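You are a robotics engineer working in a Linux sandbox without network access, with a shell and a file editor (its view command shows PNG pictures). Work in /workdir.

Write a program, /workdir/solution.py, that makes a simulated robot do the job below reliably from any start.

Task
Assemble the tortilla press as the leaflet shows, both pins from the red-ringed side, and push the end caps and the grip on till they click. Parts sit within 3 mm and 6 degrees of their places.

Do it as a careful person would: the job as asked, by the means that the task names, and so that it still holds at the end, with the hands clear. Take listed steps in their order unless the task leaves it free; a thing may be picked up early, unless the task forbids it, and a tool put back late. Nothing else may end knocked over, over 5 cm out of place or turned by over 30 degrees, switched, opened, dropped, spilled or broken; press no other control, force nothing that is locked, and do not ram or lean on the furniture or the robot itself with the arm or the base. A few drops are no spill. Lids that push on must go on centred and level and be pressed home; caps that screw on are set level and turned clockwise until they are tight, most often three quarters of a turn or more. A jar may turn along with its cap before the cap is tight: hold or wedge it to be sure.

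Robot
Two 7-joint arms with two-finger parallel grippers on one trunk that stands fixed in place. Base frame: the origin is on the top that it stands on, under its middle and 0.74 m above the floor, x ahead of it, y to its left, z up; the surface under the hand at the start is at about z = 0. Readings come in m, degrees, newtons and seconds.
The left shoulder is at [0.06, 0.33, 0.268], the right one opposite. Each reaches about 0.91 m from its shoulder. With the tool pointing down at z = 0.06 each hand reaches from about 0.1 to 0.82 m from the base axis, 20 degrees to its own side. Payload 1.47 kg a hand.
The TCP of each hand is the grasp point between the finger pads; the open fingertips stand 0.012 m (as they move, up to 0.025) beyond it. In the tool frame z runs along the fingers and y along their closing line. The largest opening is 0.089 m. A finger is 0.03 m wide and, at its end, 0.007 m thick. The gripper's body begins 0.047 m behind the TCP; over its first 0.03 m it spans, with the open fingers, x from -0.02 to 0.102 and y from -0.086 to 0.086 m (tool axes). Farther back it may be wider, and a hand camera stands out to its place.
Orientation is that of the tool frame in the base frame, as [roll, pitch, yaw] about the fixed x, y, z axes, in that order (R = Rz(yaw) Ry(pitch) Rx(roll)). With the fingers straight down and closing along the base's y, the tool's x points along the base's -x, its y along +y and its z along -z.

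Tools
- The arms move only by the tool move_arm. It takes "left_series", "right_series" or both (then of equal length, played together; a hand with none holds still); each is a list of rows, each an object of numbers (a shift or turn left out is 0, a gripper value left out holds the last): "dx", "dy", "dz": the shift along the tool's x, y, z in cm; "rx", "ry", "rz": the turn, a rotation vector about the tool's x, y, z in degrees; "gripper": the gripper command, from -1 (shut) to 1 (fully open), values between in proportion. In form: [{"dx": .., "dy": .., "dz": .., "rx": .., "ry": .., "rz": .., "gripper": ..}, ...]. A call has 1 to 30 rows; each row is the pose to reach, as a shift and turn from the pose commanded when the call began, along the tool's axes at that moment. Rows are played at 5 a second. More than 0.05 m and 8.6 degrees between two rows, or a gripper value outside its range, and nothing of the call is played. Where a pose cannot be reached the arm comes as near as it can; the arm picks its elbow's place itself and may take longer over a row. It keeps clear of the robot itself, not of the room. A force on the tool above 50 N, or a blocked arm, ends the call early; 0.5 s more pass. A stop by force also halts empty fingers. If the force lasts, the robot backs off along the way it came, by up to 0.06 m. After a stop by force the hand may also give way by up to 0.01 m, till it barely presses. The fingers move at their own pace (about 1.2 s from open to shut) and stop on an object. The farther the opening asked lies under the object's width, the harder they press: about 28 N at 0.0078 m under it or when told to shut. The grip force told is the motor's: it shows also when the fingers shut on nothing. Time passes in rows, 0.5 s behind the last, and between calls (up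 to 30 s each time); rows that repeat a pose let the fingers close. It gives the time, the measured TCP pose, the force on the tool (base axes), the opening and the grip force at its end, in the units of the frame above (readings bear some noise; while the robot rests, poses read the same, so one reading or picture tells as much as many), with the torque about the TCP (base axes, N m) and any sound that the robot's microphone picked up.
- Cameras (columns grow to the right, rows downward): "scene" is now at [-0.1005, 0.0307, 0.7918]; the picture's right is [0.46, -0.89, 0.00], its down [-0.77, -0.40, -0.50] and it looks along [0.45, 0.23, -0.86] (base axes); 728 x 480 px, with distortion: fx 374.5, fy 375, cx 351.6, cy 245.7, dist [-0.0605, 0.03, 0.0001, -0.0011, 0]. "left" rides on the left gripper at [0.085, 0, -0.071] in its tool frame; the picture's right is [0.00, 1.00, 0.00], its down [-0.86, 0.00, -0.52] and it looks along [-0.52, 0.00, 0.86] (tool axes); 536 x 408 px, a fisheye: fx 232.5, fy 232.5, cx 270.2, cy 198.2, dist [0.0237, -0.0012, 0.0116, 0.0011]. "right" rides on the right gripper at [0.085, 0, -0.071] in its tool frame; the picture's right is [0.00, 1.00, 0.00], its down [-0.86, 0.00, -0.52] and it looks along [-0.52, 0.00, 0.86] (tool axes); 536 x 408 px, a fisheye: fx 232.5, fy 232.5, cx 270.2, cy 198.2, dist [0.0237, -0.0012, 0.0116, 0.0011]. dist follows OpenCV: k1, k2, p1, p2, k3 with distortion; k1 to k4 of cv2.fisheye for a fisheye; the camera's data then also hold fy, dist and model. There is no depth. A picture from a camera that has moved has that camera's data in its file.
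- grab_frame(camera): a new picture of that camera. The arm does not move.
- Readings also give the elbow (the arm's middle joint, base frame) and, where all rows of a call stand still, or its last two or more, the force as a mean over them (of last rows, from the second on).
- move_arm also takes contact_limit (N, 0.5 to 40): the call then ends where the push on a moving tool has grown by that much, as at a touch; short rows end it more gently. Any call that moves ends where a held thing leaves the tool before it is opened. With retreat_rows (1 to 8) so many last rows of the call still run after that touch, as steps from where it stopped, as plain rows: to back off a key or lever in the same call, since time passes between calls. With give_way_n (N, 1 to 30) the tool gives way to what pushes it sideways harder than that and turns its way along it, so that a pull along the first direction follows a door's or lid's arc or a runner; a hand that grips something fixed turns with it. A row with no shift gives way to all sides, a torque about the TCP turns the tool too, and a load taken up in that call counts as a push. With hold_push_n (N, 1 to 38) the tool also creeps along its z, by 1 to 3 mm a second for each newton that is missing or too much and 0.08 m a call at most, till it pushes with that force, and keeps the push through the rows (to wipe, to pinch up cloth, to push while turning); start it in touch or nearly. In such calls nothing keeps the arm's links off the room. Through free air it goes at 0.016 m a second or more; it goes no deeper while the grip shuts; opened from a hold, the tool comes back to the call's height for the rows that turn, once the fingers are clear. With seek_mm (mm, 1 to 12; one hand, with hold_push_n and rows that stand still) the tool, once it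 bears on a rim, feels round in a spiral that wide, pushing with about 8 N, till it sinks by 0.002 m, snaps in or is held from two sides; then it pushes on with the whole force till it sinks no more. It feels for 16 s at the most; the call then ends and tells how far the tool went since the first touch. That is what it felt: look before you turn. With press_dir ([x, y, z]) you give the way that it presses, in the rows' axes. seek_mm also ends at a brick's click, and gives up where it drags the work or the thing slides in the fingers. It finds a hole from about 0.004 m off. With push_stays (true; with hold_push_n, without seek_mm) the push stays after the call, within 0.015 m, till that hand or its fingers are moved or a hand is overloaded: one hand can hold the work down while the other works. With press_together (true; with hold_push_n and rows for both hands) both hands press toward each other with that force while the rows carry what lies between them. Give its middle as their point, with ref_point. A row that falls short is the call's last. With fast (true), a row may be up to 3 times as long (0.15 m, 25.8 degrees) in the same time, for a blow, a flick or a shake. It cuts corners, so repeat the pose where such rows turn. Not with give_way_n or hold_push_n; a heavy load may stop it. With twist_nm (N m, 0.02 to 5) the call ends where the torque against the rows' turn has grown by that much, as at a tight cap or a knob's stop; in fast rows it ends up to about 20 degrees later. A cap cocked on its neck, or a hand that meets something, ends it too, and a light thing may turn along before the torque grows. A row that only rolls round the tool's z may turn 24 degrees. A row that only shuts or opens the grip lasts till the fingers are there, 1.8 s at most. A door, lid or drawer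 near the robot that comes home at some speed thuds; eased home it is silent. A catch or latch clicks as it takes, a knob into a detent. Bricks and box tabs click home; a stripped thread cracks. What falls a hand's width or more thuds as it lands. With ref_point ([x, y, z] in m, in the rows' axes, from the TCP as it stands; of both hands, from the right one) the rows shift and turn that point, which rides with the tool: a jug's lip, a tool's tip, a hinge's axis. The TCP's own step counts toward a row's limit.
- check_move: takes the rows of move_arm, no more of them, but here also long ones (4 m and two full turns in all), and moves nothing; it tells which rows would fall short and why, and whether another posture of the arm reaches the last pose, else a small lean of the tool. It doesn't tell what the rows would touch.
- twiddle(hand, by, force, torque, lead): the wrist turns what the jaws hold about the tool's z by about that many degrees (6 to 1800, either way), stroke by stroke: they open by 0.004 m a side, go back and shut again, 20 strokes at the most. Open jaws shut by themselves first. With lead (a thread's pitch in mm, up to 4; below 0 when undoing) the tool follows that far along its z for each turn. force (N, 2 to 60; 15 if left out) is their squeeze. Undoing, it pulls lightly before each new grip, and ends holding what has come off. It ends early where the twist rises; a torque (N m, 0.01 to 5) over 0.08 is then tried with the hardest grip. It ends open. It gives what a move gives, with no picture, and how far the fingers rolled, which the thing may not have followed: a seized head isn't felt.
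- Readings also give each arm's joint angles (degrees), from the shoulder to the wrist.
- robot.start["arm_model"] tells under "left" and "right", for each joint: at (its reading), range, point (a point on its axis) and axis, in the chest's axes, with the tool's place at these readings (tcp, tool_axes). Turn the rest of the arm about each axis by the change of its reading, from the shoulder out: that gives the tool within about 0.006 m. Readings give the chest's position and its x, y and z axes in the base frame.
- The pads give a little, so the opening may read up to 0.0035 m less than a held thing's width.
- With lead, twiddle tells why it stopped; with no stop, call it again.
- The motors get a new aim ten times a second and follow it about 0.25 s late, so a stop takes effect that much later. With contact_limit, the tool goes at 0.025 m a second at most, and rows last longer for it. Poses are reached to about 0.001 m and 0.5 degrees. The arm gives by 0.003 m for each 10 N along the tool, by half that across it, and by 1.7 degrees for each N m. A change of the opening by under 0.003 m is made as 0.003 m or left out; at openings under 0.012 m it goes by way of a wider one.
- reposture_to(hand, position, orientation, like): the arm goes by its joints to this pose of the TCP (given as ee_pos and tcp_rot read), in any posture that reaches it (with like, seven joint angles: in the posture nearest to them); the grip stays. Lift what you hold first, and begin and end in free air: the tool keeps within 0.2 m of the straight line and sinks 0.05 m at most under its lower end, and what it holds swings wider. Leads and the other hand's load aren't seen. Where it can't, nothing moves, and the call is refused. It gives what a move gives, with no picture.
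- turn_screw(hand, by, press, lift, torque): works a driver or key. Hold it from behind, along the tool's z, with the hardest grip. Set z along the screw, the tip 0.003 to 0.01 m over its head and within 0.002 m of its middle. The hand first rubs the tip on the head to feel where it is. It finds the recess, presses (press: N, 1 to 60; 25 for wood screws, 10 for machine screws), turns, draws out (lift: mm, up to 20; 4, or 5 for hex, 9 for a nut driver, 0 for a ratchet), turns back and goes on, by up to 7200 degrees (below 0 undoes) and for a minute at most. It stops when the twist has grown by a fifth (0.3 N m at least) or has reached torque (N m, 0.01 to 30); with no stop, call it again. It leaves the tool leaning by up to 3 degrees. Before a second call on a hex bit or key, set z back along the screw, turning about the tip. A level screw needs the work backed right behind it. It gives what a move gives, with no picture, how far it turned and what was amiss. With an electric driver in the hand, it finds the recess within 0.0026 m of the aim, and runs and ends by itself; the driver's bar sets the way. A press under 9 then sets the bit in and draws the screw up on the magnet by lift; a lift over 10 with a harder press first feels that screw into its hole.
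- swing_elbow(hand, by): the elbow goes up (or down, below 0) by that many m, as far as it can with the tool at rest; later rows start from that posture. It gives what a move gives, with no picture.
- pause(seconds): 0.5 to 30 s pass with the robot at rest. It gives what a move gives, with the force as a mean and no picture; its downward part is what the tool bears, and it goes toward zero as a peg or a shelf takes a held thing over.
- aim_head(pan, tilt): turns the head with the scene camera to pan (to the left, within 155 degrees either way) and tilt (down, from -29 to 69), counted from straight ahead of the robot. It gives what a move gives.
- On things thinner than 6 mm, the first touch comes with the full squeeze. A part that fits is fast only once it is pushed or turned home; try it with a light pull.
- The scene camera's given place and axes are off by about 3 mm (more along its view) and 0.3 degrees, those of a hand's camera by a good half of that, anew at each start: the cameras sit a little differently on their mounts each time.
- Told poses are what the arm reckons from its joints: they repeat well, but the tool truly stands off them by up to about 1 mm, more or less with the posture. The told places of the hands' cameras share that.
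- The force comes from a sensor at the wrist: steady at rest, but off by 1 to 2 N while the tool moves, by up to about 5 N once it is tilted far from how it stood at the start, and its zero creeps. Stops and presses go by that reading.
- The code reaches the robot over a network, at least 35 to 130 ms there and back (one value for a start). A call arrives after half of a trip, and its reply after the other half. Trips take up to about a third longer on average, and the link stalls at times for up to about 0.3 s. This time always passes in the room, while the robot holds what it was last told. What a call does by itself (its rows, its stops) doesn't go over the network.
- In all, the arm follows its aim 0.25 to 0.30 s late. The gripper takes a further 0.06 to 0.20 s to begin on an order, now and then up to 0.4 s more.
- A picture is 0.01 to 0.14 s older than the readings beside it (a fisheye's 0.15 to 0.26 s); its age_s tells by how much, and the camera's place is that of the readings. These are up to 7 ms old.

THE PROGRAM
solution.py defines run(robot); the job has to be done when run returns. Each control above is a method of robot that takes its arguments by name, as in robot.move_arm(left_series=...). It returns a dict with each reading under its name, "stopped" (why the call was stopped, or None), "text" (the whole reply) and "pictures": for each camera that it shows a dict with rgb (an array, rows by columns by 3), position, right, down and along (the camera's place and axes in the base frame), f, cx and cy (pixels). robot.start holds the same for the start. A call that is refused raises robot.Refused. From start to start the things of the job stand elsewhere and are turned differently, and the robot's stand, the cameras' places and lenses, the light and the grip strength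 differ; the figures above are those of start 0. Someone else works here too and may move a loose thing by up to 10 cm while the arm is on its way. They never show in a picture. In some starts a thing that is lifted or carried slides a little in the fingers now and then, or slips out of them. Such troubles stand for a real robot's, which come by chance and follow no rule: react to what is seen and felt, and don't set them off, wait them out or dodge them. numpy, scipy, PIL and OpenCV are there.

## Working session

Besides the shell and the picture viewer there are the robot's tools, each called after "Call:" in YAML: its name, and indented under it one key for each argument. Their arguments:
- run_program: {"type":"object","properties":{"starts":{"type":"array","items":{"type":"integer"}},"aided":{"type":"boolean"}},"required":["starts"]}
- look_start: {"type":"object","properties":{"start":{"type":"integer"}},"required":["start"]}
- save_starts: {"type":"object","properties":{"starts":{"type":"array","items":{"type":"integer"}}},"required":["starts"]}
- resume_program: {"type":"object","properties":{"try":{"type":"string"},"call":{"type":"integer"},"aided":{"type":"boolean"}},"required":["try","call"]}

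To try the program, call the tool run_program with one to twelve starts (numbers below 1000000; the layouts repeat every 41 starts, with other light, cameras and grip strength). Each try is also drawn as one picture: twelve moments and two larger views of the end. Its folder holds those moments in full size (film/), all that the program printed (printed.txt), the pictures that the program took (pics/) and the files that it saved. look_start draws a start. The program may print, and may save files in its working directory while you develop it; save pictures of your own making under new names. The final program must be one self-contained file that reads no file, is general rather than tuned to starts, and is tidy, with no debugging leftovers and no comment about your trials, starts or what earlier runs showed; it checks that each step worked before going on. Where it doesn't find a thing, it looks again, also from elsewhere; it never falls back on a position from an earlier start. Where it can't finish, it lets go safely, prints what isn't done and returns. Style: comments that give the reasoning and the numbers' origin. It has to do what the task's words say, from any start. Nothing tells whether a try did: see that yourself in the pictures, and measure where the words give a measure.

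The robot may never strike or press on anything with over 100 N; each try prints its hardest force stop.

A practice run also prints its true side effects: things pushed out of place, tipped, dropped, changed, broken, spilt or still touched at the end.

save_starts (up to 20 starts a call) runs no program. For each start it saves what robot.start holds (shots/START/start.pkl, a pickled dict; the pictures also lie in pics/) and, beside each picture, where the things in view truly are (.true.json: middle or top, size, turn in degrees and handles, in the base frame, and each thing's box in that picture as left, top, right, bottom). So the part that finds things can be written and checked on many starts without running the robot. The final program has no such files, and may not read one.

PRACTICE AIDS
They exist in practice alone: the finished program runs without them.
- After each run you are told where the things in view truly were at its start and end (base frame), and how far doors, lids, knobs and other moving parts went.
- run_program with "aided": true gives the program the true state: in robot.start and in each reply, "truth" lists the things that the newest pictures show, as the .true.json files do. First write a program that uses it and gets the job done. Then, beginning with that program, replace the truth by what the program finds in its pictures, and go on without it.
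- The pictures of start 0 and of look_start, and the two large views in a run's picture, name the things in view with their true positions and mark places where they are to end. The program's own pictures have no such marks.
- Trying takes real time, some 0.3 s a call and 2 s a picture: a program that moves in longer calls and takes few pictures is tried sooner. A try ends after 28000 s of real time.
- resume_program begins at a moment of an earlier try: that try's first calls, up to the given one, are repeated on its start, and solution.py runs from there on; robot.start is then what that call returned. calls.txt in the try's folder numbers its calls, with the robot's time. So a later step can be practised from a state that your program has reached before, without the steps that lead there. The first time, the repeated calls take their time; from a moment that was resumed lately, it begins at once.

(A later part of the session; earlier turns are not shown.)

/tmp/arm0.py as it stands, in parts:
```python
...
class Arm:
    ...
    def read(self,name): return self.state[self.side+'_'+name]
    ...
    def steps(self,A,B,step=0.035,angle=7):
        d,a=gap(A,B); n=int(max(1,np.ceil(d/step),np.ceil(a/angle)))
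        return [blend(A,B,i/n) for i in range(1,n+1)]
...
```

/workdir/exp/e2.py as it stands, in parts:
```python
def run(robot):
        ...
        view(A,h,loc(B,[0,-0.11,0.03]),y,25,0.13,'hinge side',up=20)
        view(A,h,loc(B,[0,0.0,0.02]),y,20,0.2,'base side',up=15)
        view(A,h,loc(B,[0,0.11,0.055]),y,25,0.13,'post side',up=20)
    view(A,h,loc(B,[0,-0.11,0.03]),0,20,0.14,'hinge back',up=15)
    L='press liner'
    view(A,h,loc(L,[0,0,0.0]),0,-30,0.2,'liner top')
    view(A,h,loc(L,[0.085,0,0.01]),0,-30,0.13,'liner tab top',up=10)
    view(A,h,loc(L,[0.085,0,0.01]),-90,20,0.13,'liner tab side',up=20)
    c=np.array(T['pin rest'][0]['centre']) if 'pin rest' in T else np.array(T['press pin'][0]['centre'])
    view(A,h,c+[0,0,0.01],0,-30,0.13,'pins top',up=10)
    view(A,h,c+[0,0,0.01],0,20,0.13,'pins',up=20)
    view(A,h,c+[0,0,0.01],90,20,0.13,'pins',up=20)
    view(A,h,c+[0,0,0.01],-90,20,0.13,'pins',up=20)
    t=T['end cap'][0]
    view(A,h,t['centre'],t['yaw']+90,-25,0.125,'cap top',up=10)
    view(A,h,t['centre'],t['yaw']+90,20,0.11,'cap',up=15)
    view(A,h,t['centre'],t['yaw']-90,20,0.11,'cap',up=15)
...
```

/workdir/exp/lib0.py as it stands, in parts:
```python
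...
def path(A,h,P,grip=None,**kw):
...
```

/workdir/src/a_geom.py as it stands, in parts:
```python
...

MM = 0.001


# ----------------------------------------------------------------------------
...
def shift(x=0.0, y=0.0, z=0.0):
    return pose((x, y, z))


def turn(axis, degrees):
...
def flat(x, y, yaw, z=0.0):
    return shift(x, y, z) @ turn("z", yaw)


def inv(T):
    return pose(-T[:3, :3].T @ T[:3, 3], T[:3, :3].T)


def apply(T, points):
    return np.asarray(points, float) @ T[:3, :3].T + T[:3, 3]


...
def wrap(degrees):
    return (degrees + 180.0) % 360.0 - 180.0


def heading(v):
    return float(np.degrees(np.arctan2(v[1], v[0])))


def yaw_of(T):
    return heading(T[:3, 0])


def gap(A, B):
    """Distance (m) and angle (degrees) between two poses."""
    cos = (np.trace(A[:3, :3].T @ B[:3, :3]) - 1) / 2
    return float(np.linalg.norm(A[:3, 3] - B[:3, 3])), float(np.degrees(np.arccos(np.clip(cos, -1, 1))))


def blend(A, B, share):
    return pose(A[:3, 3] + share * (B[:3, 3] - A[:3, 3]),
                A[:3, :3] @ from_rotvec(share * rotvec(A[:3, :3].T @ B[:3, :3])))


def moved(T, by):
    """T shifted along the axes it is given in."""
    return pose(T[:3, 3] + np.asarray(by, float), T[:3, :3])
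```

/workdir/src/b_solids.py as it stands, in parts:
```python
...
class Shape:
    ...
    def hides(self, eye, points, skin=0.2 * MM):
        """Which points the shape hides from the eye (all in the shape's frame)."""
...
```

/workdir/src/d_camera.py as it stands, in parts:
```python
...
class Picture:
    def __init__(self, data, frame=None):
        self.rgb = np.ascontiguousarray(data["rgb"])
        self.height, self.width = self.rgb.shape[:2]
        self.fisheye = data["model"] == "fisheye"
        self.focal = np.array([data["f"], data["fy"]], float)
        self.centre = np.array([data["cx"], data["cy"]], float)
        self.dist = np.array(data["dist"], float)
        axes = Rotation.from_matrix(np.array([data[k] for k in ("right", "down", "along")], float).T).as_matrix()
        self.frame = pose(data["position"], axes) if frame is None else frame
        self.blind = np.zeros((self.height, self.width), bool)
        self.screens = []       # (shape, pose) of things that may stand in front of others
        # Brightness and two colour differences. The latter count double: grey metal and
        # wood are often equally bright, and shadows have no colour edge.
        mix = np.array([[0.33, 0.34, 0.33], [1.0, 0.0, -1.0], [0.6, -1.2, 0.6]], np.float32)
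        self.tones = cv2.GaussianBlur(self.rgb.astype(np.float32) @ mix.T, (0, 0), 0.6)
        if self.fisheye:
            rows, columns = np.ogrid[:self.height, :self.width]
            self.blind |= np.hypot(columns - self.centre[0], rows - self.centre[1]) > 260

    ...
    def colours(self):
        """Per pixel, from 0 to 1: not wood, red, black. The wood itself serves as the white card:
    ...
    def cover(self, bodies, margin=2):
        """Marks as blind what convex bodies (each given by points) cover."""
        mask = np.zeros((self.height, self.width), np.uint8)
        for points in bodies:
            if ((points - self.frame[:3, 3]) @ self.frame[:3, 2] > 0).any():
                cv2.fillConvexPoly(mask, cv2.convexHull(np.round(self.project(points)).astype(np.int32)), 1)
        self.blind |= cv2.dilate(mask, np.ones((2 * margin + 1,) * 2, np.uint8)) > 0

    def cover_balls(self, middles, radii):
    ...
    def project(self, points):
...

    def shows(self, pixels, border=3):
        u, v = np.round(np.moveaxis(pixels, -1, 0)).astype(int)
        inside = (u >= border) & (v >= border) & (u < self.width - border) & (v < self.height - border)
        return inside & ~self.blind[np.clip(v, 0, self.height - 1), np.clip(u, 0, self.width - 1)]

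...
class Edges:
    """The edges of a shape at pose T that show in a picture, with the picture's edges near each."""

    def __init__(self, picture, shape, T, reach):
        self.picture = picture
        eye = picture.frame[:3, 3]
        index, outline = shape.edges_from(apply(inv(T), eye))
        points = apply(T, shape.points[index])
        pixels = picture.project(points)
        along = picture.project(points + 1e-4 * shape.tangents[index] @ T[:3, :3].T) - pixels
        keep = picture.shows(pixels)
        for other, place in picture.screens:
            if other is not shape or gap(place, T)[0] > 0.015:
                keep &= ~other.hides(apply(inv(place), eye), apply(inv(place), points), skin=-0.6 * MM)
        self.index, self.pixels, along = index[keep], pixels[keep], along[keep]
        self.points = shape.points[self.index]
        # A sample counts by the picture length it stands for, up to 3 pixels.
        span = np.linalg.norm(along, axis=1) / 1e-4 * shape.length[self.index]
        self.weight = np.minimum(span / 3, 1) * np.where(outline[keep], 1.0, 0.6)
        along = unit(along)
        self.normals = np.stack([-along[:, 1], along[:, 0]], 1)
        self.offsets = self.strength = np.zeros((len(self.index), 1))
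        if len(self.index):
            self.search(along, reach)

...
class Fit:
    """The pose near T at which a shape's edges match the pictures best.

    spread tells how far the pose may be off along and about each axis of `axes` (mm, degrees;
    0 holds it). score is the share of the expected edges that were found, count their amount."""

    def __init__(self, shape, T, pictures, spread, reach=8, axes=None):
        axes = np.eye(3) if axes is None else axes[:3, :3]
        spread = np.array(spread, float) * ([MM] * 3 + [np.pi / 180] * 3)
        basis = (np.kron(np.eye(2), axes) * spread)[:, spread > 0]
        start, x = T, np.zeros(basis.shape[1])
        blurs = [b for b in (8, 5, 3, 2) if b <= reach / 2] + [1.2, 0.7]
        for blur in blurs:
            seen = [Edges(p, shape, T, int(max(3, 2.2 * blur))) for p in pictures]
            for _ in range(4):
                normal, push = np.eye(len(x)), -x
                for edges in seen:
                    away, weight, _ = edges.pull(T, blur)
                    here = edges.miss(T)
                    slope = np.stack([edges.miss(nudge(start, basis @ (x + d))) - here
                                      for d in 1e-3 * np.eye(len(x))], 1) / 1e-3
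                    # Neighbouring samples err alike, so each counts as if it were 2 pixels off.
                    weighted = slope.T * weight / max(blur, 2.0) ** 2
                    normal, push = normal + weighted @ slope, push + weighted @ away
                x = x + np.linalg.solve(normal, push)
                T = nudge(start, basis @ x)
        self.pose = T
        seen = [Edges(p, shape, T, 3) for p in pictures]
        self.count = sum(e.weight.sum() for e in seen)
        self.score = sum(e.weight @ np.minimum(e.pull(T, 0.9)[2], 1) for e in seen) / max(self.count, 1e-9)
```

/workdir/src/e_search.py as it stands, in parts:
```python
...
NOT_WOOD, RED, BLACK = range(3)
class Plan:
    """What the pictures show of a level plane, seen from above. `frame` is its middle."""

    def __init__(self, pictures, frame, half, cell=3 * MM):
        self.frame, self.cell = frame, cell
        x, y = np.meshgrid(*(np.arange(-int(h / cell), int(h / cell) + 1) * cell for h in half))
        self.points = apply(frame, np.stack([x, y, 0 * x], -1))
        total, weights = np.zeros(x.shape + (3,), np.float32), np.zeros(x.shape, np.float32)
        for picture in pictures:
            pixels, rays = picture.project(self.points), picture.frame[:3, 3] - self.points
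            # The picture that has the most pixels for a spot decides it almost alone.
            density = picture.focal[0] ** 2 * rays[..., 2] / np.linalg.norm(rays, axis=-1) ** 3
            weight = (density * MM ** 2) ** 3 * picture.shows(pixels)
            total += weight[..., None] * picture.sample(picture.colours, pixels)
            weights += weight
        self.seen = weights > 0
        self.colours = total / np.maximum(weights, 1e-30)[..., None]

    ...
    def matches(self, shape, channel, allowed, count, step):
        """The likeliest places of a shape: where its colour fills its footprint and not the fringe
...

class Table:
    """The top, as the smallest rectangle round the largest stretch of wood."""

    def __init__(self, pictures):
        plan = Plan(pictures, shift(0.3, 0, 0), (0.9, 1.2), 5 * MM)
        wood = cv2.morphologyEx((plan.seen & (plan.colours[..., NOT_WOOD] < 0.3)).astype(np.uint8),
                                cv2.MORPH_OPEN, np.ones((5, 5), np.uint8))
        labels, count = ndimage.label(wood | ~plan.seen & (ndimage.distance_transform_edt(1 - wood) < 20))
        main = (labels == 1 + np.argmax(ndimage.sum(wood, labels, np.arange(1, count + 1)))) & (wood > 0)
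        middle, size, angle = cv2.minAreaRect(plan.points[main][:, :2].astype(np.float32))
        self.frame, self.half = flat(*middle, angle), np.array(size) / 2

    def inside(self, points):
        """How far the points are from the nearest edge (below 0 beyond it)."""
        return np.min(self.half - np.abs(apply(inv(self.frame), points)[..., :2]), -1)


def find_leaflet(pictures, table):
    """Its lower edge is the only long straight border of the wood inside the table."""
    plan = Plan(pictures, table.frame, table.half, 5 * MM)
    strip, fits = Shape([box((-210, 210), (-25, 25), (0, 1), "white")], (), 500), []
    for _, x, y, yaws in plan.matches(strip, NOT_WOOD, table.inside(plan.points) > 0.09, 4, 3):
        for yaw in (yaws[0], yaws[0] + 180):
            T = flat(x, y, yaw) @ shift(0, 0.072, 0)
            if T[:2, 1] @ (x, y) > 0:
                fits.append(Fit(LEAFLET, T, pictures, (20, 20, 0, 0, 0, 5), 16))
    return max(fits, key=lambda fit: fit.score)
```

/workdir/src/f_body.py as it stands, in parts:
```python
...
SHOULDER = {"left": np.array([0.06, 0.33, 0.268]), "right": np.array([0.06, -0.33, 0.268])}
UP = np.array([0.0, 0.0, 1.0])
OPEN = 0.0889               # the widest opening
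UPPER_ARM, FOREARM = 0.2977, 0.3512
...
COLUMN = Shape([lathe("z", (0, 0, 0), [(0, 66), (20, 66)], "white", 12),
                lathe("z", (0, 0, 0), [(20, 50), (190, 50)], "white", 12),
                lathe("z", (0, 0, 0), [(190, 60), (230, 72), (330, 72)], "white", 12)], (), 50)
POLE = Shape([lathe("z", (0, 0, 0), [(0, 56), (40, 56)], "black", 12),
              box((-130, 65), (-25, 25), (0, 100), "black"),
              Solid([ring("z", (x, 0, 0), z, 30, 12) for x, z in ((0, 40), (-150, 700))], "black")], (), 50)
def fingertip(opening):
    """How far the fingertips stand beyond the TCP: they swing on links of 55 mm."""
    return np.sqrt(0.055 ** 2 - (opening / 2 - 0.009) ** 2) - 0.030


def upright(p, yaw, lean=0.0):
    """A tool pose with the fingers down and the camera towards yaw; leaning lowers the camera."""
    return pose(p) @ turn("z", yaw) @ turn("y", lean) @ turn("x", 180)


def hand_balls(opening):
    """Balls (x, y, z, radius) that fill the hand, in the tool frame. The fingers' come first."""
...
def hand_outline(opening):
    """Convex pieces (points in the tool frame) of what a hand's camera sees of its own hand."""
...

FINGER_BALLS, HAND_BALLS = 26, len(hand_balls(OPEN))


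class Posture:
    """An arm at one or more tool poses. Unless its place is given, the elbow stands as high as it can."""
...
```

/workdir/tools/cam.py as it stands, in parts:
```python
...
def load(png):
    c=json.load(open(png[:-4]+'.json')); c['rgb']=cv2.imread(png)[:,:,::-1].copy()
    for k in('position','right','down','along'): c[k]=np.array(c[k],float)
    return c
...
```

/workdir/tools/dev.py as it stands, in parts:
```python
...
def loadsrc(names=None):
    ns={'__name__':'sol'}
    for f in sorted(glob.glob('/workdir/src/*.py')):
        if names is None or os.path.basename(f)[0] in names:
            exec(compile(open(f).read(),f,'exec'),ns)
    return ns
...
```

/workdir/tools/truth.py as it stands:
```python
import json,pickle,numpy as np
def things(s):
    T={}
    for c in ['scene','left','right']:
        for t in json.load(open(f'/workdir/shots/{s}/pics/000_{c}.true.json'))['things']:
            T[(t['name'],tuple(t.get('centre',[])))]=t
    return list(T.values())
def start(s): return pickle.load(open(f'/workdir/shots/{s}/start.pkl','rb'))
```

View /workdir/pics/t.png

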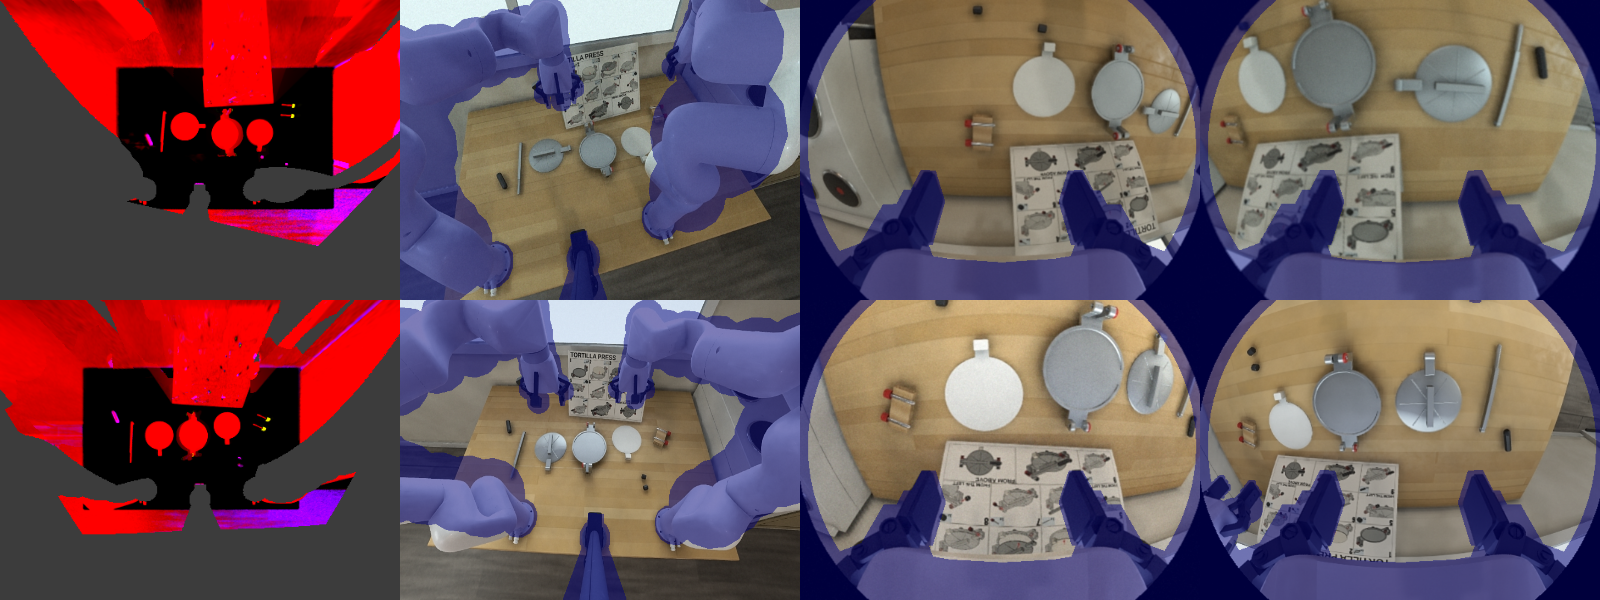

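```bash
cd /workdir; export OMP_NUM_THREADS=1 OPENBLAS_NUM_THREADS=1
python3 - <<'E'
s=open('src/e_search.py').read()
old=s[s.index('class Table:'):s.index('    def inside(self')]
new='''def best_run(values):
    """The stretch of values with the largest sum."""
    sums = np.r_[0, np.cumsum(values)]
    end = np.argmax(sums - np.minimum.accumulate(sums))
    return slice(np.argmin(sums[:end + 1]), end)


class Table:
    """The top: the rectangle that holds the most wood and the least of anything else."""

    def __init__(self, pictures):
        plan = Plan(pictures, shift(0.3, 0, 0), (1.2, 1.2), 6 * MM)
        votes = np.where(plan.seen, np.where(plan.colours[..., NOT_WOOD] < 0.3, 1.0, -1.0), -0.01)
        middle, most = len(votes) // 2, -np.inf
        for angle in range(90):
            turned = cv2.warpAffine(votes, cv2.getRotationMatrix2D((middle, middle), angle, 1), votes.shape,
                                    borderValue=-1)
            rows = slice(middle - 40, middle + 40)
            for _ in range(3):
                columns = best_run(turned[rows].sum(0))
                rows = best_run(turned[:, columns].sum(1))
            if turned[rows, columns].sum() > most:
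                most = turned[rows, columns].sum()
                ends = (np.array([[columns.start, rows.start], [columns.stop, rows.stop]]) - middle - 0.5) * plan.cell
                self.frame = plan.frame @ turn("z", angle) @ shift(*ends.mean(0))
                self.half = (ends[1] - ends[0]) / 2

'''
s=s.replace(old,new)
s=s.replace('''    for _, x, y, yaws in plan.matches(strip''','''    for score, x, y, yaws in plan.matches(strip''')
s=s.replace('''                fits.append(Fit(LEAFLET, T, pictures, (20, 20, 0, 0, 0, 5), 16))
    return max(fits, key=lambda fit: fit.score)''','''                fits.append(Fit(LEAFLET, T, pictures, (20, 20, 0, 0, 0, 5), 16))
                fits[-1].score *= score
    return max(fits, key=lambda fit: fit.score)''')
open('src/e_search.py','w').write(s)
E
python3 /tmp/t1.py | awk '{printf "%s\n",$0}' | cut -c1-90
```

```text
0 [0.369 0.246] 0 [0.84 1.29] leaflet [-0.146 -1.739] -1.1 0.31 1.1
1 [ 0.316 -0.182] 46 [0.714 1.29 ] leaflet [ -34.749 -240.961] -138.8 0.07 0.7
2 [ 0.369 -0.15 ] 0 [0.852 1.302] leaflet [ 2.735 -2.011] 0.2 0.38 0.8
3 [ 0.261 -0.255] 0 [0.84  1.296] leaflet [ 7.416 -0.025] -0.2 0.33 0.8
4 [0.255 0.255] 0 [0.816 1.296] leaflet [ 0.895 -0.765] 0.2 0.35 1.0
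5 [ 0.366 -0.255] 0 [0.846 1.296] leaflet [ 1.733 -3.194] 0.6 0.3 0.7
6 [ 0.252 -0.252] 0 [0.822 1.29 ] leaflet [ 1.807 -6.45 ] 1.6 0.25 0.9
7 [0.267 0.252] 0 [0.852 1.29 ] leaflet [2.611 1.102] 0.6 0.34 0.9
8 [ 0.363 -0.153] 0 [0.852 1.296] leaflet [ 1.369 -2.101] 0.5 0.33 1.1
9 [ 0.267 -0.249] 0 [0.84  1.296] leaflet [9.715 0.732] -0.1 0.28 0.9
10 [0.261 0.249] 0 [0.84  1.296] leaflet [ 0.047 -1.94 ] -0.1 0.31 0.9
11 [0.27  0.246] 0 [0.846 1.29 ] leaflet [ 1.196 -3.744] -0.8 0.3 1.1
12 [ 0.318 -0.198] 0 [0.846 1.302] leaflet [ 3.318 -2.391] 1.2 0.26 1.2
13 [0.261 0.249] 0 [0.84  1.296] leaflet [ 1.339 -0.392] -0.6 0.32 1.0
14 [ 0.363 -0.249] 0 [0.852 1.296] leaflet [ 1.209 -0.981] -0.1 0.37 0.8
15 [ 0.369 -0.15 ] 0 [0.852 1.29 ] leaflet [3.083 0.235] -0.3 0.32 1.1
16 [0.33  0.051] 0 [0.774 1.296] leaflet [-0.094 -0.231] 0.4 0.38 0.9
17 [ 0.302 -0.193] 45 [0.672 1.29 ] leaflet [ -96.086 -289.295] -34.3 0.05 1.0
18 [0.27  0.243] 0 [0.846 1.296] leaflet [10.35  -1.655] -0.0 0.31 0.9
19 [0.267 0.246] 0 [0.84 1.29] leaflet [ 2.862 -1.904] -0.4 0.4 0.8
20 [ 0.18  -0.201] 0 [0.774 1.308] leaflet [3.837 3.954] 1.6 0.22 0.9
21 [ 0.325 -0.174] 45 [0.72  1.284] leaflet [ 0.217 -0.372] -0.4 0.35 0.7
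22 [ 0.369 -0.15 ] 0 [0.852 1.302] leaflet [ 4.271 -1.743] 0.2 0.37 0.8
23 [0.261 0.252] 0 [0.852 1.302] leaflet [-1.005 -3.317] 0.1 0.32 0.8
24 [0.267 0.252] 0 [0.852 1.29 ] leaflet [0.02  1.965] 0.3 0.31 0.8
25 [ 0.319 -0.18 ] 45 [0.714 1.296] leaflet [ -86.471 -281.76 ] -45.8 0.06 0.8
26 [0.267 0.249] 0 [0.852 1.296] leaflet [ 3.868 -4.144] -0.0 0.34 0.8
27 [0.336 0.197] 45 [1.236 0.714] leaflet [0.038 0.642] -0.2 0.28 0.7
28 [ 0.313 -0.178] 45 [0.696 1.296] leaflet [-94.746 -42.439] -45.7 0.05 0.7
29 [ 0.366 -0.153] 0 [0.846 1.284] leaflet [1.512 1.008] 0.3 0.32 0.8
30 [ 0.308 -0.259] 45 [0.684 1.296] leaflet [  16.452 -269.814] -128.4 0.08 1.1
31 [ 0.366 -0.249] 0 [0.846 1.284] leaflet [ 0.721 -0.656] 0.2 0.37 0.8
32 [ 0.369 -0.15 ] 0 [0.852 1.302] leaflet [4.591 1.687] 1.3 0.29 0.8
33 [0.264 0.249] 0 [0.846 1.296] leaflet [2.748 0.869] -0.3 0.3 0.8
34 [ 0.369 -0.15 ] 0 [0.852 1.302] leaflet [3.563 2.005] 0.2 0.38 0.8
35 [ 0.366 -0.255] 0 [0.858 1.296] leaflet [ 5.865 -1.852] 0.8 0.33 0.7
36 [ 0.366 -0.246] 0 [0.846 1.29 ] leaflet [ 8.094 -0.232] 1.7 0.32 0.8
37 [ 0.348 -0.153] 0 [0.81  1.296] leaflet [3.47  0.366] 0.3 0.34 0.7
38 [0.27  0.249] 0 [0.846 1.296] leaflet [ 8.883 -1.799] -0.6 0.29 0.9
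39 [0.249 0.252] 0 [0.804 1.302] leaflet [-0.507 -0.789] 0.2 0.37 0.8
40 [ 0.366 -0.051] 0 [0.858 1.296] leaflet [ 3.519 -0.23 ] 0.2 0.39 0.7
```

```bash
cd /workdir; export OMP_NUM_THREADS=1 OPENBLAS_NUM_THREADS=1
sed -i 's/< 0.3, 1.0, -1.0), -0.01)/< 0.3, 1.0, -0.25), -0.01)/' src/e_search.py
python3 - <<'E'
s=open('/workdir/src/e_search.py').read()
s=s.replace('''        votes = np.where(plan.seen''','''        # Things on the table hide much of it, so what isn't wood counts for less.
        votes = np.where(plan.seen''')
open('/workdir/src/e_search.py','w').write(s)
E
python3 /tmp/t1.py | awk '{printf "%s\n",$0}' | cut -c1-90 | awk 'NR==2||NR==16||NR==17||NR==18||NR==21||NR==22||NR==26||NR==28||NR==29||NR==31||NR==38||NR==40'
```

```text
1 [ 0.368 -0.132] 45 [0.852 1.296] leaflet [2.069 4.183] 1.2 0.3 1.0
15 [ 0.372 -0.153] 0 [0.858 1.296] leaflet [3.067 0.231] -0.4 0.32 0.9
16 [0.366 0.054] 0 [0.858 1.302] leaflet [-0.102 -0.222] 0.4 0.38 0.9
17 [ 0.364 -0.136] 45 [0.84  1.296] leaflet [ 2.365 -4.804] -0.6 0.3 1.0
20 [ 0.216 -0.198] 0 [0.858 1.314] leaflet [4.233 3.929] 1.6 0.22 1.0
21 [ 0.37  -0.137] 44 [0.84  1.296] leaflet [ 0.224 -0.363] -0.4 0.36 1.0
25 [ 0.368 -0.132] 45 [0.852 1.308] leaflet [ 2.686 -0.111] -0.6 0.29 0.8
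27 [0.368 0.132] 45 [1.296 0.852] leaflet [0.04  0.633] -0.2 0.3 0.8
28 [ 0.362 -0.134] 45 [0.84  1.302] leaflet [ 0.964 -1.251] 0.0 0.29 0.8
30 [ 0.368 -0.204] 45 [0.858 1.302] leaflet [11.306  4.963] 0.8 0.22 0.8
37 [ 0.369 -0.153] 0 [0.852 1.296] leaflet [3.47  0.361] 0.3 0.34 0.7
39 [0.27  0.252] 0 [0.846 1.302] leaflet [-0.51  -0.787] 0.2 0.37 0.9
```

```bash
cd /workdir; export OMP_NUM_THREADS=1 OPENBLAS_NUM_THREADS=1
python3 - <<'E'
s=open('src/d_camera.py').read()
s=s.replace('''        self.screens = []       # (shape, pose) of things that may stand in front of others
''','')
s=s.replace('''    def shows(self, pixels, border=3):''','''    def clear_of(self, screens, points):
        """Which points none of the screens (shape, pose) hides."""
        clear = np.ones(points.shape[:-1], bool)
        for shape, T in screens:
            eye, behind = apply(inv(T), self.frame[:3, 3]), apply(inv(T), points.reshape(-1, 3))
            clear &= ~shape.hides(eye, behind, skin=-0.6 * MM).reshape(clear.shape)
        return clear

    def density(self, points, normal):
        """About how many pixels the picture has for a square millimetre of a face at each point."""
        rays = self.frame[:3, 3] - points
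        return (self.focal[0] * MM) ** 2 * np.maximum(rays @ normal, 0) / np.linalg.norm(rays, axis=-1) ** 3

    def shows(self, pixels, border=3):''')
s=s.replace('''    def __init__(self, picture, shape, T, reach):''','''    def __init__(self, picture, shape, T, reach, screens=()):''')
s=s.replace('''        keep = picture.shows(pixels)
        for other, place in picture.screens:
            if other is not shape or gap(place, T)[0] > 0.015:
                keep &= ~other.hides(apply(inv(place), eye), apply(inv(place), points), skin=-0.6 * MM)
''','''        keep = picture.shows(pixels) & picture.clear_of(screens, points)
''')
s=s.replace('''    spread tells how far the pose may be off along and about each axis of `axes` (mm, degrees;
    0 holds it). score''','''    spread tells how far the pose may be off along and about each of its axes (mm, degrees;
    0 holds it), reach how far to look for edges (pixels). score''')
s=s.replace('''    def __init__(self, shape, T, pictures, spread, reach=8, axes=None):
        axes = np.eye(3) if axes is None else axes[:3, :3]
''','''    def __init__(self, shape, T, pictures, spread, reach=8, screens=()):
''')
s=s.replace("np.kron(np.eye(2), axes)","np.kron(np.eye(2), T[:3, :3])")
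s=s.replace("Edges(p, shape, T, int(max(3, 2.2 * blur))) for","Edges(p, shape, T, int(max(3, 2.2 * blur)), screens) for")
s=s.replace("Edges(p, shape, T, 3) for","Edges(p, shape, T, 3, screens) for")
open('src/d_camera.py','w').write(s)

s=open('src/e_search.py').read()
s=s.replace("def __init__(self, pictures, frame, half, cell=3 * MM):","def __init__(self, pictures, frame, half, cell=3 * MM, screens=()):")
s=s.replace('''            pixels, rays = picture.project(self.points), picture.frame[:3, 3] - self.points
            # The picture that has the most pixels for a spot decides it almost alone.
            density = picture.focal[0] ** 2 * rays[..., 2] / np.linalg.norm(rays, axis=-1) ** 3
            weight = (density * MM ** 2) ** 3 * picture.shows(pixels)
''','''            pixels = picture.project(self.points)
            # The picture that has the most pixels for a spot decides it almost alone.
            weight = picture.density(self.points, UP) ** 3
            weight *= picture.shows(pixels) & picture.clear_of(screens, self.points)
''')
open('src/e_search.py','w').write(s)
s=open('src/f_body.py').read()
s=s.replace('UP = np.array([0.0, 0.0, 1.0])\n','')
open('src/f_body.py','w').write(s)
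s=open('src/a_geom.py').read()
s=s.replace('MM = 0.001\n','MM = 0.001\nUP = np.array([0.0, 0.0, 1.0])\n')
open('src/a_geom.py','w').write(s)
E
cat > src/g_room.py <<'E'


# ----------------------------------------------------------------------------
# The things, how they are gripped, and the room that they leave for the arms
# ----------------------------------------------------------------------------

class Mishap(Exception):
    """A step went wrong in a way that another attempt may put right."""


def grasps(point, yaws, leans, depth, width):
    """Tool poses in a part's frame (mm), with the camera towards each of the yaws.

    The 30 mm wide pads reach `depth` below the point and, at the height of the part's flank,
    15 mm ahead of it, however they lean. That keeps them off the table and off the ears."""
    result = []
    for yaw, lean in itertools.product(yaws, leans):
        leaning, angle, rise = upright((0, 0, 0), 0, lean), np.radians(abs(lean)), depth + 4.5
        corner = apply(leaning, (np.copysign(15, lean), 0, fingertip(width * MM) / MM))
        ahead = rise * np.tan(angle) if lean >= 0 else min(rise / np.tan(angle), 30 * np.cos(angle))
        tcp = np.array([15 - ahead, 0, -depth]) - corner
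        result.append(pose(np.array(point) * MM) @ turn("z", yaw) @ pose(tcp * MM) @ leaning)
    return result


class Kind:
    """A sort of part. `width` is what the jaws read on it, `lies` the height of its origin on the
    table and `level` that of its outline. With the `fitting` grasps the camera sees the end that has
    to go in; the `other` ones only serve to lay it somewhere handier."""

    def __init__(self, name, shape, colour=NOT_WOOD, lies=0, level=0, width=0, fitting=(), other=()):
        self.name, self.shape, self.colour = name, shape, colour
        self.lies, self.level, self.width = lies * MM, level * MM, width * MM
        self.fitting, self.grasps = list(fitting), list(fitting) + list(other)
        self.opening = self.width + 14 * MM


FORWARD, LEANS = (0, 12, 24, 35), (0, 12, -12, 24, -24, 35, -35)
BASES = Kind("base", BASE, level=24)
LINERS = Kind("liner", LINER, NOT_WOOD, 0, 3, 26, grasps((102, 0, 13), [180], LEANS, 8, 26),
              grasps((102, 0, 13), [0], LEANS, 8, 26))
# The plate weighs 5 N, so it is gripped over its centre of mass, 8 mm towards the lug.
PLATES = Kind("plate", PLATE, NOT_WOOD, 0, 4, 15.9, grasps((0, -8, 15), [-90, 90], LEANS, 8, 16))
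LEVERS = Kind("lever", LEVER, NOT_WOOD, 8, 10, 12, grasps((0, -80, 0), [90], (0, 12, -12, 24, 35), 5, 12),
              [G for y in (-80, -130) for G in grasps((0, y, 0), [90, -90], FORWARD, 5, 12)])
PINS = Kind("pin", PIN, RED, 11, 20, 19.3, grasps((17.5, 0, 0), [180], LEANS, 13, 20)
            + grasps((17.5, 0, 0), [180], FORWARD, 7.5, 20), grasps((9, 0, 0), [0], FORWARD, 7.5, 20))
CAPS = Kind("cap", CAP, BLACK, 10, 10, 20.7, grasps((-17.5, 0, 0), [0], FORWARD, 7.5, 21),
            grasps((-9, 0, 0), [0, 90, 180, -90], FORWARD, 7.5, 21))
GRIPS = Kind("grip", GRIP, BLACK, 11, 11, 21.3, grasps((-50, 0, 0), [0], (0, 12, -12, 24, 35), 8, 21),
             grasps((-37, 0, 0), [0, 180], FORWARD, 8, 21))
LEAFLETS = Kind("leaflet", LEAFLET)
# The wooden rest under the pins, from the middle between their heads.
RESTS = Kind("pin rest", Shape([box((-53, -3), (-50, 50), (0, 22), "wood")], (), 10))


class Thing:
    """Something on the table, or riding on a carrier: a hand, or the base."""

    def __init__(self, kind, T=None):
        self.kind, self.name, self.shape = kind, kind.name, kind.shape
        self.carrier, self.offset = None, T
        self.inspected = False

    @property
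    def pose(self):
        return self.offset if self.carrier is None else self.carrier.pose @ self.offset

    def put(self, T, carrier=None):
        self.carrier, self.offset = carrier, T if carrier is None else inv(carrier.pose) @ T


def ramp(value, enough):
    """0 where there is enough, rising to 1 where there is nothing."""
    return np.clip(1 - value / enough, 0, None) ** 2


class Room:
    BESIDE = 0.22       # what stands beside the table (a stove) may be this high

    def __init__(self):
        self.table = None
        self.leaflet, self.rest, self.base = Thing(LEAFLETS), Thing(RESTS), Thing(BASES)
        self.parts = [Thing(kind) for kind in (LINERS, PLATES, LEVERS, GRIPS, PINS, PINS, CAPS, CAPS)]

    @property
    def things(self):
        return [t for t in [self.leaflet, self.rest, self.base] + self.parts if t.offset is not None]

    @property
    def press(self):
        return [self.base] + [part for part in self.parts if part.carrier is self.base]

    @property
    def standing(self):
        return [t for t in self.things if t.carrier in (None, self.base)]

    def distance(self, points, but=()):
        """How far points on the table are from its edge, the robot's feet and the things on it."""
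        fixed = [(COLUMN, shift(*shoulder[:2])) for shoulder in SHOULDER.values()] + [(POLE, np.eye(4))]
        fixed += [(t.shape, t.pose) for t in self.standing if t not in but]
        return np.min([self.table.inside(points)] + [s.distance(apply(inv(T), points), 0.06) for s, T in fixed], 0)

    def clearance(self, posture, touching=(), load=None):
        """Per pose, the narrowest gap round the arm. Fingers may come close to the table and to the
        `touching` things."""
        middles, radii = posture.balls()
        if load is not None:
            hull = apply(load.offset, load.shape.hull) @ posture.poses[:, :3, :3].transpose(0, 2, 1)
            middles = np.concatenate([hull + posture.poses[:, None, :3, 3], middles], 1)
            radii = np.r_[np.zeros(hull.shape[1]), radii]
        tips = len(radii) - ARM_BALLS + FINGER_BALLS
        hand = len(radii) - ARM_BALLS + HAND_BALLS
        gaps = middles[..., 2] - radii
        gaps[:, :tips][gaps[:, :tips] > 1.5 * MM] = np.inf
        beside = np.maximum(self.table.inside(middles[:, :hand]), middles[:, :hand, 2] - self.BESIDE)
        gaps[:, :hand] = np.minimum(gaps[:, :hand], beside - radii[:hand])
        gaps = np.minimum(gaps, self.table.from_wall(middles) - radii)
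        solids = [(COLUMN, shift(*s[:2]), slice(hand if s is posture.shoulder else None)) for s in SHOULDER.values()]
        solids += [(POLE, np.eye(4), slice(None))]
        solids += [(t.shape, t.pose, slice(tips if t in touching else 0, None)) for t in self.standing]
        for shape, T, balls in solids:
            away = shape.distance(apply(inv(T), middles[:, balls]), radii[balls] + 0.03) - radii[balls]
            gaps[:, balls] = np.minimum(gaps[:, balls], away)
        return gaps.min(1)

    def strain(self, side, poses, opening, touching=()):
        """Per pose, how awkward it is: 0 if easy, about 1 at some limit, infinite beyond it."""
        shape, poses = np.shape(poses)[:-2], np.reshape(poses, (-1, 4, 4))
        posture = Posture(side, poses, opening)
        slack, cost = posture.slack(), np.full(len(poses), np.inf)
        able = slack > 0
        if able.any():
            free = self.clearance(Posture(side, poses[able], opening), touching) - 3 * MM
            cost[able] = np.where(free > 0, ramp(free, 0.02), np.inf)
        # The last joint ends at 175 degrees; beyond it the elbow has to swing out.
        return (cost + ramp(slack, 0.03) + ramp(180 - np.abs(posture.roll), 25)).reshape(shape)
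E
python3 - <<'E'
s=open('/workdir/src/f_body.py').read()
s=s.replace('''FINGER_BALLS, HAND_BALLS = 26, len(hand_balls(OPEN))
''','''FINGER_BALLS, HAND_BALLS = 26, len(hand_balls(OPEN))
ARM_BALLS = HAND_BALLS + 10
''')
open('/workdir/src/f_body.py','w').write(s)
s=open('/workdir/src/e_search.py').read()
s=s.replace('''

def find_leaflet''','''
    def face(self, leaflet):
        """Turns the frame's y to the wall, which is behind the leaflet."""
        quarters = round(wrap(yaw_of(leaflet) - yaw_of(self.frame)) / 90)
        self.frame, self.half = self.frame @ turn("z", 90 * quarters), np.roll(self.half, quarters)

    def from_wall(self, points):
        return self.half[1] - apply(inv(self.frame), points)[..., 1]


def find_leaflet''')
open('/workdir/src/e_search.py','w').write(s)
E
cat > src/i_plan.py <<'E'


# ----------------------------------------------------------------------------
# Planning: which hand and grasp for each step, and where the press has to stand for them
# ----------------------------------------------------------------------------

HOVER = 0.05 * UP       # above a grasp: the fingertips are then clear of all loose parts


class Seat:
    """Where a part belongs in the press's frame, and where it stands off before it goes in (mm)."""

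    def __init__(self, kind, place, stand_off, yaw=0):
        self.kind, self.pose = kind, pose(np.array(place) * MM) @ turn("z", yaw)
        self.stand_off = np.array(stand_off) * MM
        # It arrives with its underside at 85 mm, clear of the tall ears' 72 mm.
        self.arrival = self.stand_off + UP * (0.085 - self.pose[2, 3] - self.stand_off[2] - kind.shape.low[2])

    def way(self, press):
        return np.array([press @ moved(self.pose, by) for by in (self.arrival, self.stand_off, 0 * UP, HOVER)])


LINER_SEAT = Seat(LINERS, (0, 0, 24), (0, 0, 10))
PLATE_SEAT = Seat(PLATES, (0, 0, 28), (0, 0, 26))
LEVER_SEAT = Seat(LEVERS, (0, 115, 62), (0, 0, 24))
GRIP_SEAT = Seat(GRIPS, (0, -59, 62), (0, -68, 0), 90)
PIN_SEATS = [Seat(PINS, np.add(hinge, (22.7, 0, 0.3)), (68, 0, 0)) for hinge in (HINGE, PIVOT)]
CAP_SEATS = [Seat(CAPS, np.add(hinge, (-23, 0, 0.3)), (-22, 0, 0)) for hinge in (HINGE, PIVOT)]

# Tool poses in the press's frame: the wide open jaws over a pin's head and its cap; the jaws on
# a tall ear, to hold the press; the jaws on the far tongue, to draw it along.
SQUEEZES = [grasps(hinge, [90, -90], (0, 12, -12, 24, -24), 9, 83) for hinge in (HINGE, PIVOT)]
HOLDS = [G for x in (26, -26) for G in grasps(np.add(PIVOT, (x, 0, 0)), [0, 180], (0, 12, -12, 24), 8, 21)]
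TOWS = grasps((0, 112, 19), [90, -90], [0], 7, 44)
HOLD_OPENING, TOW_OPENING = 0.035, 0.062


def leaning(poses):
    """A cost for the fingers' lean: upright grasps have the most pad on the part."""
    return 1.5 * (1 + np.asarray(poses)[..., 2, 2])


def apart(balls, others):
    """Per pose of the first, the narrowest gap between two arms."""
    (middles, radii), (other_middles, other_radii) = balls, others
    middles, radii = middles[:, FINGER_BALLS - 4:], radii[FINGER_BALLS - 4:]
    other_middles, other_radii = other_middles[:, FINGER_BALLS - 4:], other_radii[FINGER_BALLS - 4:]
    away = np.linalg.norm(middles[:, None, :, None] - other_middles[None, :, None, :], axis=-1)
    return (away - radii[:, None] - other_radii).min((2, 3))


class Planner:
    def __init__(self, room):
        self.room = room

    def picking(self, side, part, grasps, places):
        """The cost of gripping the part, per place where it might lie and per grasp."""
        poses = np.reshape(places, (-1, 1, 4, 4)) @ np.array(grasps)
        strain = self.room.strain(side, [poses, pose(HOVER) @ poses], part.kind.opening, [part, self.room.rest])
        return strain.max(0) + leaning(grasps)

    def seating(self, side, seat):
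        """The cost of bringing a part to its seat, per fitting grasp."""
        poses = seat.way(self.room.base.pose)[:, None] @ np.array(seat.kind.fitting)
        cost = self.room.strain(side, poses, seat.kind.opening, self.room.press).max(0)
        if seat is GRIP_SEAT and np.isfinite(cost).any():
            cost += self.holding(side, poses[2]).min(1)
        return cost

    def working(self, side, tools, opening):
        """The cost of each of the tool poses at the press."""
        poses = self.room.base.pose @ np.array(tools)
        return self.room.strain(side, [poses, pose(HOVER) @ poses], opening, self.room.press).max(0) + leaning(tools)

    def holding(self, side, poses):
        """The cost of each hold for the other hand, per pose of this one."""
        other = OTHER[side]
        free = apart(Posture(side, poses, GRIPS.opening).balls(),
                     Posture(other, self.room.base.pose @ np.array(HOLDS), HOLD_OPENING).balls()) - 0.03
        return self.working(other, HOLDS, HOLD_OPENING) + np.where(free > 0, ramp(free, 0.04), np.inf)

    def direct(self, part, seat):
        """The ways to take the part straight to its seat, as (cost, side, grasp), the best first."""
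        ways = []
        for side in SHOULDER:
            costs = self.picking(side, part, part.kind.fitting, part.pose)[0] + self.seating(side, seat)
            ways += [(cost, side, G) for cost, G in zip(costs, part.kind.fitting) if np.isfinite(cost)]
        return sorted(ways, key=lambda way: way[0])

    def spots(self, part):
        """Free places on the table for the part, the nearest first."""
        table, middle = self.room.table, pose(-(part.shape.low + part.shape.high) / 2 * (1, 1, 0))
        places = np.array([table.frame @ flat(x, y, yaw, part.kind.lies) @ middle
                           for x in np.arange(-table.half[0], table.half[0], 0.05)
                           for y in np.arange(-table.half[1], table.half[1], 0.05) for yaw in range(0, 360, 45)])
        places = places[np.argsort(np.linalg.norm(places[:, :2, 3] - part.pose[:2, 3], axis=1))]
        for batch in np.array_split(places, 20):
            hulls = part.shape.hull @ batch[:, :3, :3].transpose(0, 2, 1) + batch[:, None, :3, 3]
            free = batch[self.room.distance(hulls, [part]).min(1) > 0.035]
            if len(free):
                yield free

    def lay_aside(self, part, seat, holds):
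        """Where to lay the part with one of the holds (cost, side, grasp), so that it can go
        straight to its seat from there. Gives (cost, side, grasp, place), or None."""
        seating, best = {side: self.seating(side, seat) for side in SHOULDER}, (np.inf,)
        was, part.offset = part.offset, part.offset
        for rank, places in enumerate(self.spots(part)):
            if best[0] < 0.1 * rank + min(hold[0] for hold in holds) + min(map(min, seating.values())) + 0.2:
                break
            onward = np.min([(self.picking(side, part, part.kind.fitting, places) + seating[side]).min(1)
                             for side in SHOULDER], 0)
            places, onward = places[np.isfinite(onward)], onward[np.isfinite(onward)]
            for cost, side, G in holds if len(places) else ():
                costs = cost + 0.1 * rank + onward + self.picking(side, part, [G], places)[:, 0]
                if costs.min() < best[0]:
                    best = costs.min(), side, G, places[costs.argmin()]
        return best if np.isfinite(best[0]) else None

    def holds(self, part):
        """All the ways to lift the part, as (cost, side, grasp), the best first."""
        ways = [(cost, side, G) for side in SHOULDER
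                for cost, G in zip(self.picking(side, part, part.kind.grasps, part.pose)[0], part.kind.grasps)]
        return sorted((way for way in ways if np.isfinite(way[0])), key=lambda way: way[0])

    def remaining(self, pickings, limit):
        """The cost of the steps from the first pin on, with the press where it is."""
        total = 0
        for seat in PIN_SEATS + CAP_SEATS + [GRIP_SEAT, LEVER_SEAT]:
            total += min((self.seating(side, seat) + pickings[seat.kind, side]).min() for side in SHOULDER)
            if total > limit:
                return np.inf
        return total + sum(min(self.working(side, tools, OPEN).min() for side in SHOULDER) for tools in SQUEEZES)

    def work_place(self):
        """If the arms can't do the rest well where the press stands: the side, the tool pose
        on the press and the press's poses on the way to a better place. Else None."""
        base, start = self.room.base, self.room.base.pose
        # A part that can't go straight to its seat has to be laid down between. A pin could roll away then.
        pickings = {(part.kind, side): np.minimum(self.picking(side, part, part.kind.fitting, part.pose)[0],
                                                  4 if part.kind is PINS else 0.5)
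                    for part in self.room.parts if part.carrier is None for side in SHOULDER}
        best, way = self.remaining(pickings, np.inf), None
        moves = [(2 + 6 * np.hypot(x, y) + abs(yaw) / 60, moved(start @ turn("z", yaw), (x, y, 0)))
                 for x in np.arange(-0.2, 0.21, 0.04) for y in np.arange(-0.28, 0.29, 0.04)
                 for yaw in range(-90, 91, 15)]
        for cost, goal in sorted(moves, key=lambda move: move[0]):
            if cost >= best:
                break
            if not self.stands_free([goal]):
                continue
            base.put(goal)
            cost += self.remaining(pickings, best - cost)
            base.put(start)
            if cost < best:
                strain, *tow = self.tow(goal)
                if cost + strain < best:
                    best, way = cost + strain, tow
        return way

    def stands_free(self, places):
        hull = np.vstack([apply(inv(self.room.base.pose) @ t.pose, t.shape.hull[::2]) for t in self.room.press])
        return self.room.distance(np.array([apply(T, hull) for T in places]), self.room.press).min() > 0.012

    def tow(self, goal):
        """Drawn by its far tongue, the press turns about a point 40 mm to the other side of its middle,
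        like a cart. So it is turned, moved along its y and turned again; the jaws then bear no twist."""
        base, start, axle = self.room.base, self.room.base.pose, shift(0, -0.04, 0)
        a, b = start @ axle, goal @ axle
        course = wrap(2 * (heading(b[:2, 3] - a[:2, 3]) - heading(a[:2, 1]))) / 2 if gap(a, b)[0] > 0.01 else 0
        stations = [a, a @ turn("z", course), pose(b[:3, 3], (a @ turn("z", course))[:3, :3]), b]
        places = [start] + [T @ inv(axle) for A, B in zip(stations, stations[1:]) for T in steps(A, B, 0.01, 4)]
        best = np.inf, None, None, places
        if self.stands_free(places[3::2]):
            for side, G in itertools.product(SHOULDER, TOWS):
                poses = np.array(places) @ G
                base.put(shift(0, 0, -1))
                cost = self.room.strain(side, [poses, pose(HOVER) @ poses], TOW_OPENING).max()
                base.put(start)
                if cost < best[0] and np.ptp(Posture(side, poses).roll) < 180:
                    best = cost, side, G, places
        return best
E
python3 - <<'E'
s=open('/workdir/src/i_plan.py').read()
s=s.replace("        was, part.offset = part.offset, part.offset\n","")
open('/workdir/src/i_plan.py','w').write(s)
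s=open('/workdir/src/f_body.py').read()
s=s.replace('OPEN = 0.0889','OTHER = {"left": "right", "right": "left"}\nOPEN = 0.0889')
open('/workdir/src/f_body.py','w').write(s)
s=open('/workdir/src/a_geom.py').read()
s=s.replace('''def moved(T, by):''','''def steps(A, B, length, angle=7.0):
    """Poses on the straight way from A to B, no farther apart than the length and the angle."""
    count = int(max(np.ceil(np.divide(gap(A, B), (length, angle))).max(), 1))
    return [blend(A, B, (k + 1) / count) for k in range(count)]


def moved(T, by):''')
open('/workdir/src/a_geom.py','w').write(s)
E
cat > tools/offline.py <<'E'
"""Room from the truth of a saved start."""
import sys,time; sys.path.insert(0,'/workdir/tools')
from dev import *
import truth
ns=loadsrc(); globals().update({k:v for k,v in ns.items() if k!='__name__'})
np.set_printoptions(precision=3,suppress=True,linewidth=200)
def tool(S,side): return pose(S[side+'_ee_pos'],Rotation.from_euler('xyz',S[side+'_tcp_rot'],degrees=True).as_matrix())
def pics(S):
    out=[]
    for c,d in S['pictures'].items():
        p=Picture(d)
        for side in('left','right'):
            T=tool(S,side); m,r=Posture(side,T,S[side+'_opening'],S[side+'_elbow']).balls()
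            if side==c:
                p.cover([apply(T,x) for x in hand_outline(S[side+'_opening'])]); p.cover_balls(m[0,-6:],r[-6:])
            else: p.cover_balls(m[0],r)
            p.cover([apply(shift(*SHOULDER[side][:2]),s.corners) for s in COLUMN.solids])
        p.cover([s.corners for s in POLE.solids])
        out.append(p)
    return out
E
python3 - <<'E'
import sys; sys.path.insert(0,'/workdir/tools')
import truth
for t in truth.things(22): print(t)
E
```

```text
{'name': 'tortilla press base', 'centre': [0.44, -0.161, 0.036], 'size': [0.176, 0.251, 0.072], 'yaw': -90.0, 'tilt': 0, 'foot_top_z': [0.0, 0.072], 'box': [375, 84, 468, 239]}
{'name': 'press liner', 'centre': [0.426, -0.364, 0.011], 'size': [0.192, 0.159, 0.022], 'yaw': -177.0, 'tilt': 0, 'foot_top_z': [0.0, 0.022], 'box': [270, 86, 366, 199]}
{'name': 'pressing plate', 'centre': [0.431, 0.05, 0.013], 'size': [0.168, 0.208, 0.026], 'yaw': -99.0, 'tilt': 0, 'foot_top_z': [0.0, 0.026], 'box': [453, 106, 523, 205]}
{'name': 'press lever', 'centre': [0.317, 0.195, 0.008], 'size': [0.012, 0.016, 0.242], 'yaw': -90.0, 'tilt': 90, 'foot_top_z': [0.0, 0.016], 'box': [513, 104, 548, 175]}
{'name': 'press pin', 'centre': [0.408, -0.541, 0.02], 'size': [0.02, 0.02, 0.077], 'yaw': 22.0, 'tilt': 90, 'foot_top_z': [0.008, 0.032], 'box': [182, 129, 229, 156]}
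{'name': 'press pin', 'centre': [0.463, -0.519, 0.02], 'size': [0.02, 0.02, 0.077], 'yaw': -158.0, 'tilt': 90, 'foot_top_z': [0.008, 0.032], 'box': [200, 163, 245, 186]}
{'name': 'lever grip', 'centre': [0.318, 0.274, 0.011], 'size': [0.023, 0.023, 0.075], 'yaw': -77.0, 'tilt': 89, 'foot_top_z': [-0.001, 0.023]}
{'name': 'end cap', 'centre': [0.295, -0.383, 0.01], 'size': [0.021, 0.021, 0.018], 'yaw': -113.0, 'tilt': 87, 'foot_top_z': [-0.001, 0.021], 'box': [303, 55, 322, 74]}
{'name': 'end cap', 'centre': [0.278, -0.453, 0.01], 'size': [0.021, 0.021, 0.018], 'yaw': -114.0, 'tilt': 87, 'foot_top_z': [-0.001, 0.021], 'box': [254, 42, 271, 60]}
{'name': 'pin rest', 'centre': [0.433, -0.524, 0.011], 'size': [0.05, 0.1, 0.022], 'yaw': -68.0, 'tilt': 0, 'foot_top_z': [0.0, 0.022], 'box': [187, 118, 247, 188]}
{'name': 'leaflet', 'centre': [0.684, -0.15, 0.133], 'size': [0.42, 0.193, 0.265], 'yaw': -90.0, 'tilt': 0, 'foot_top_z': [0.0, 0.265], 'box': [297, 218, 519, 393]}
```

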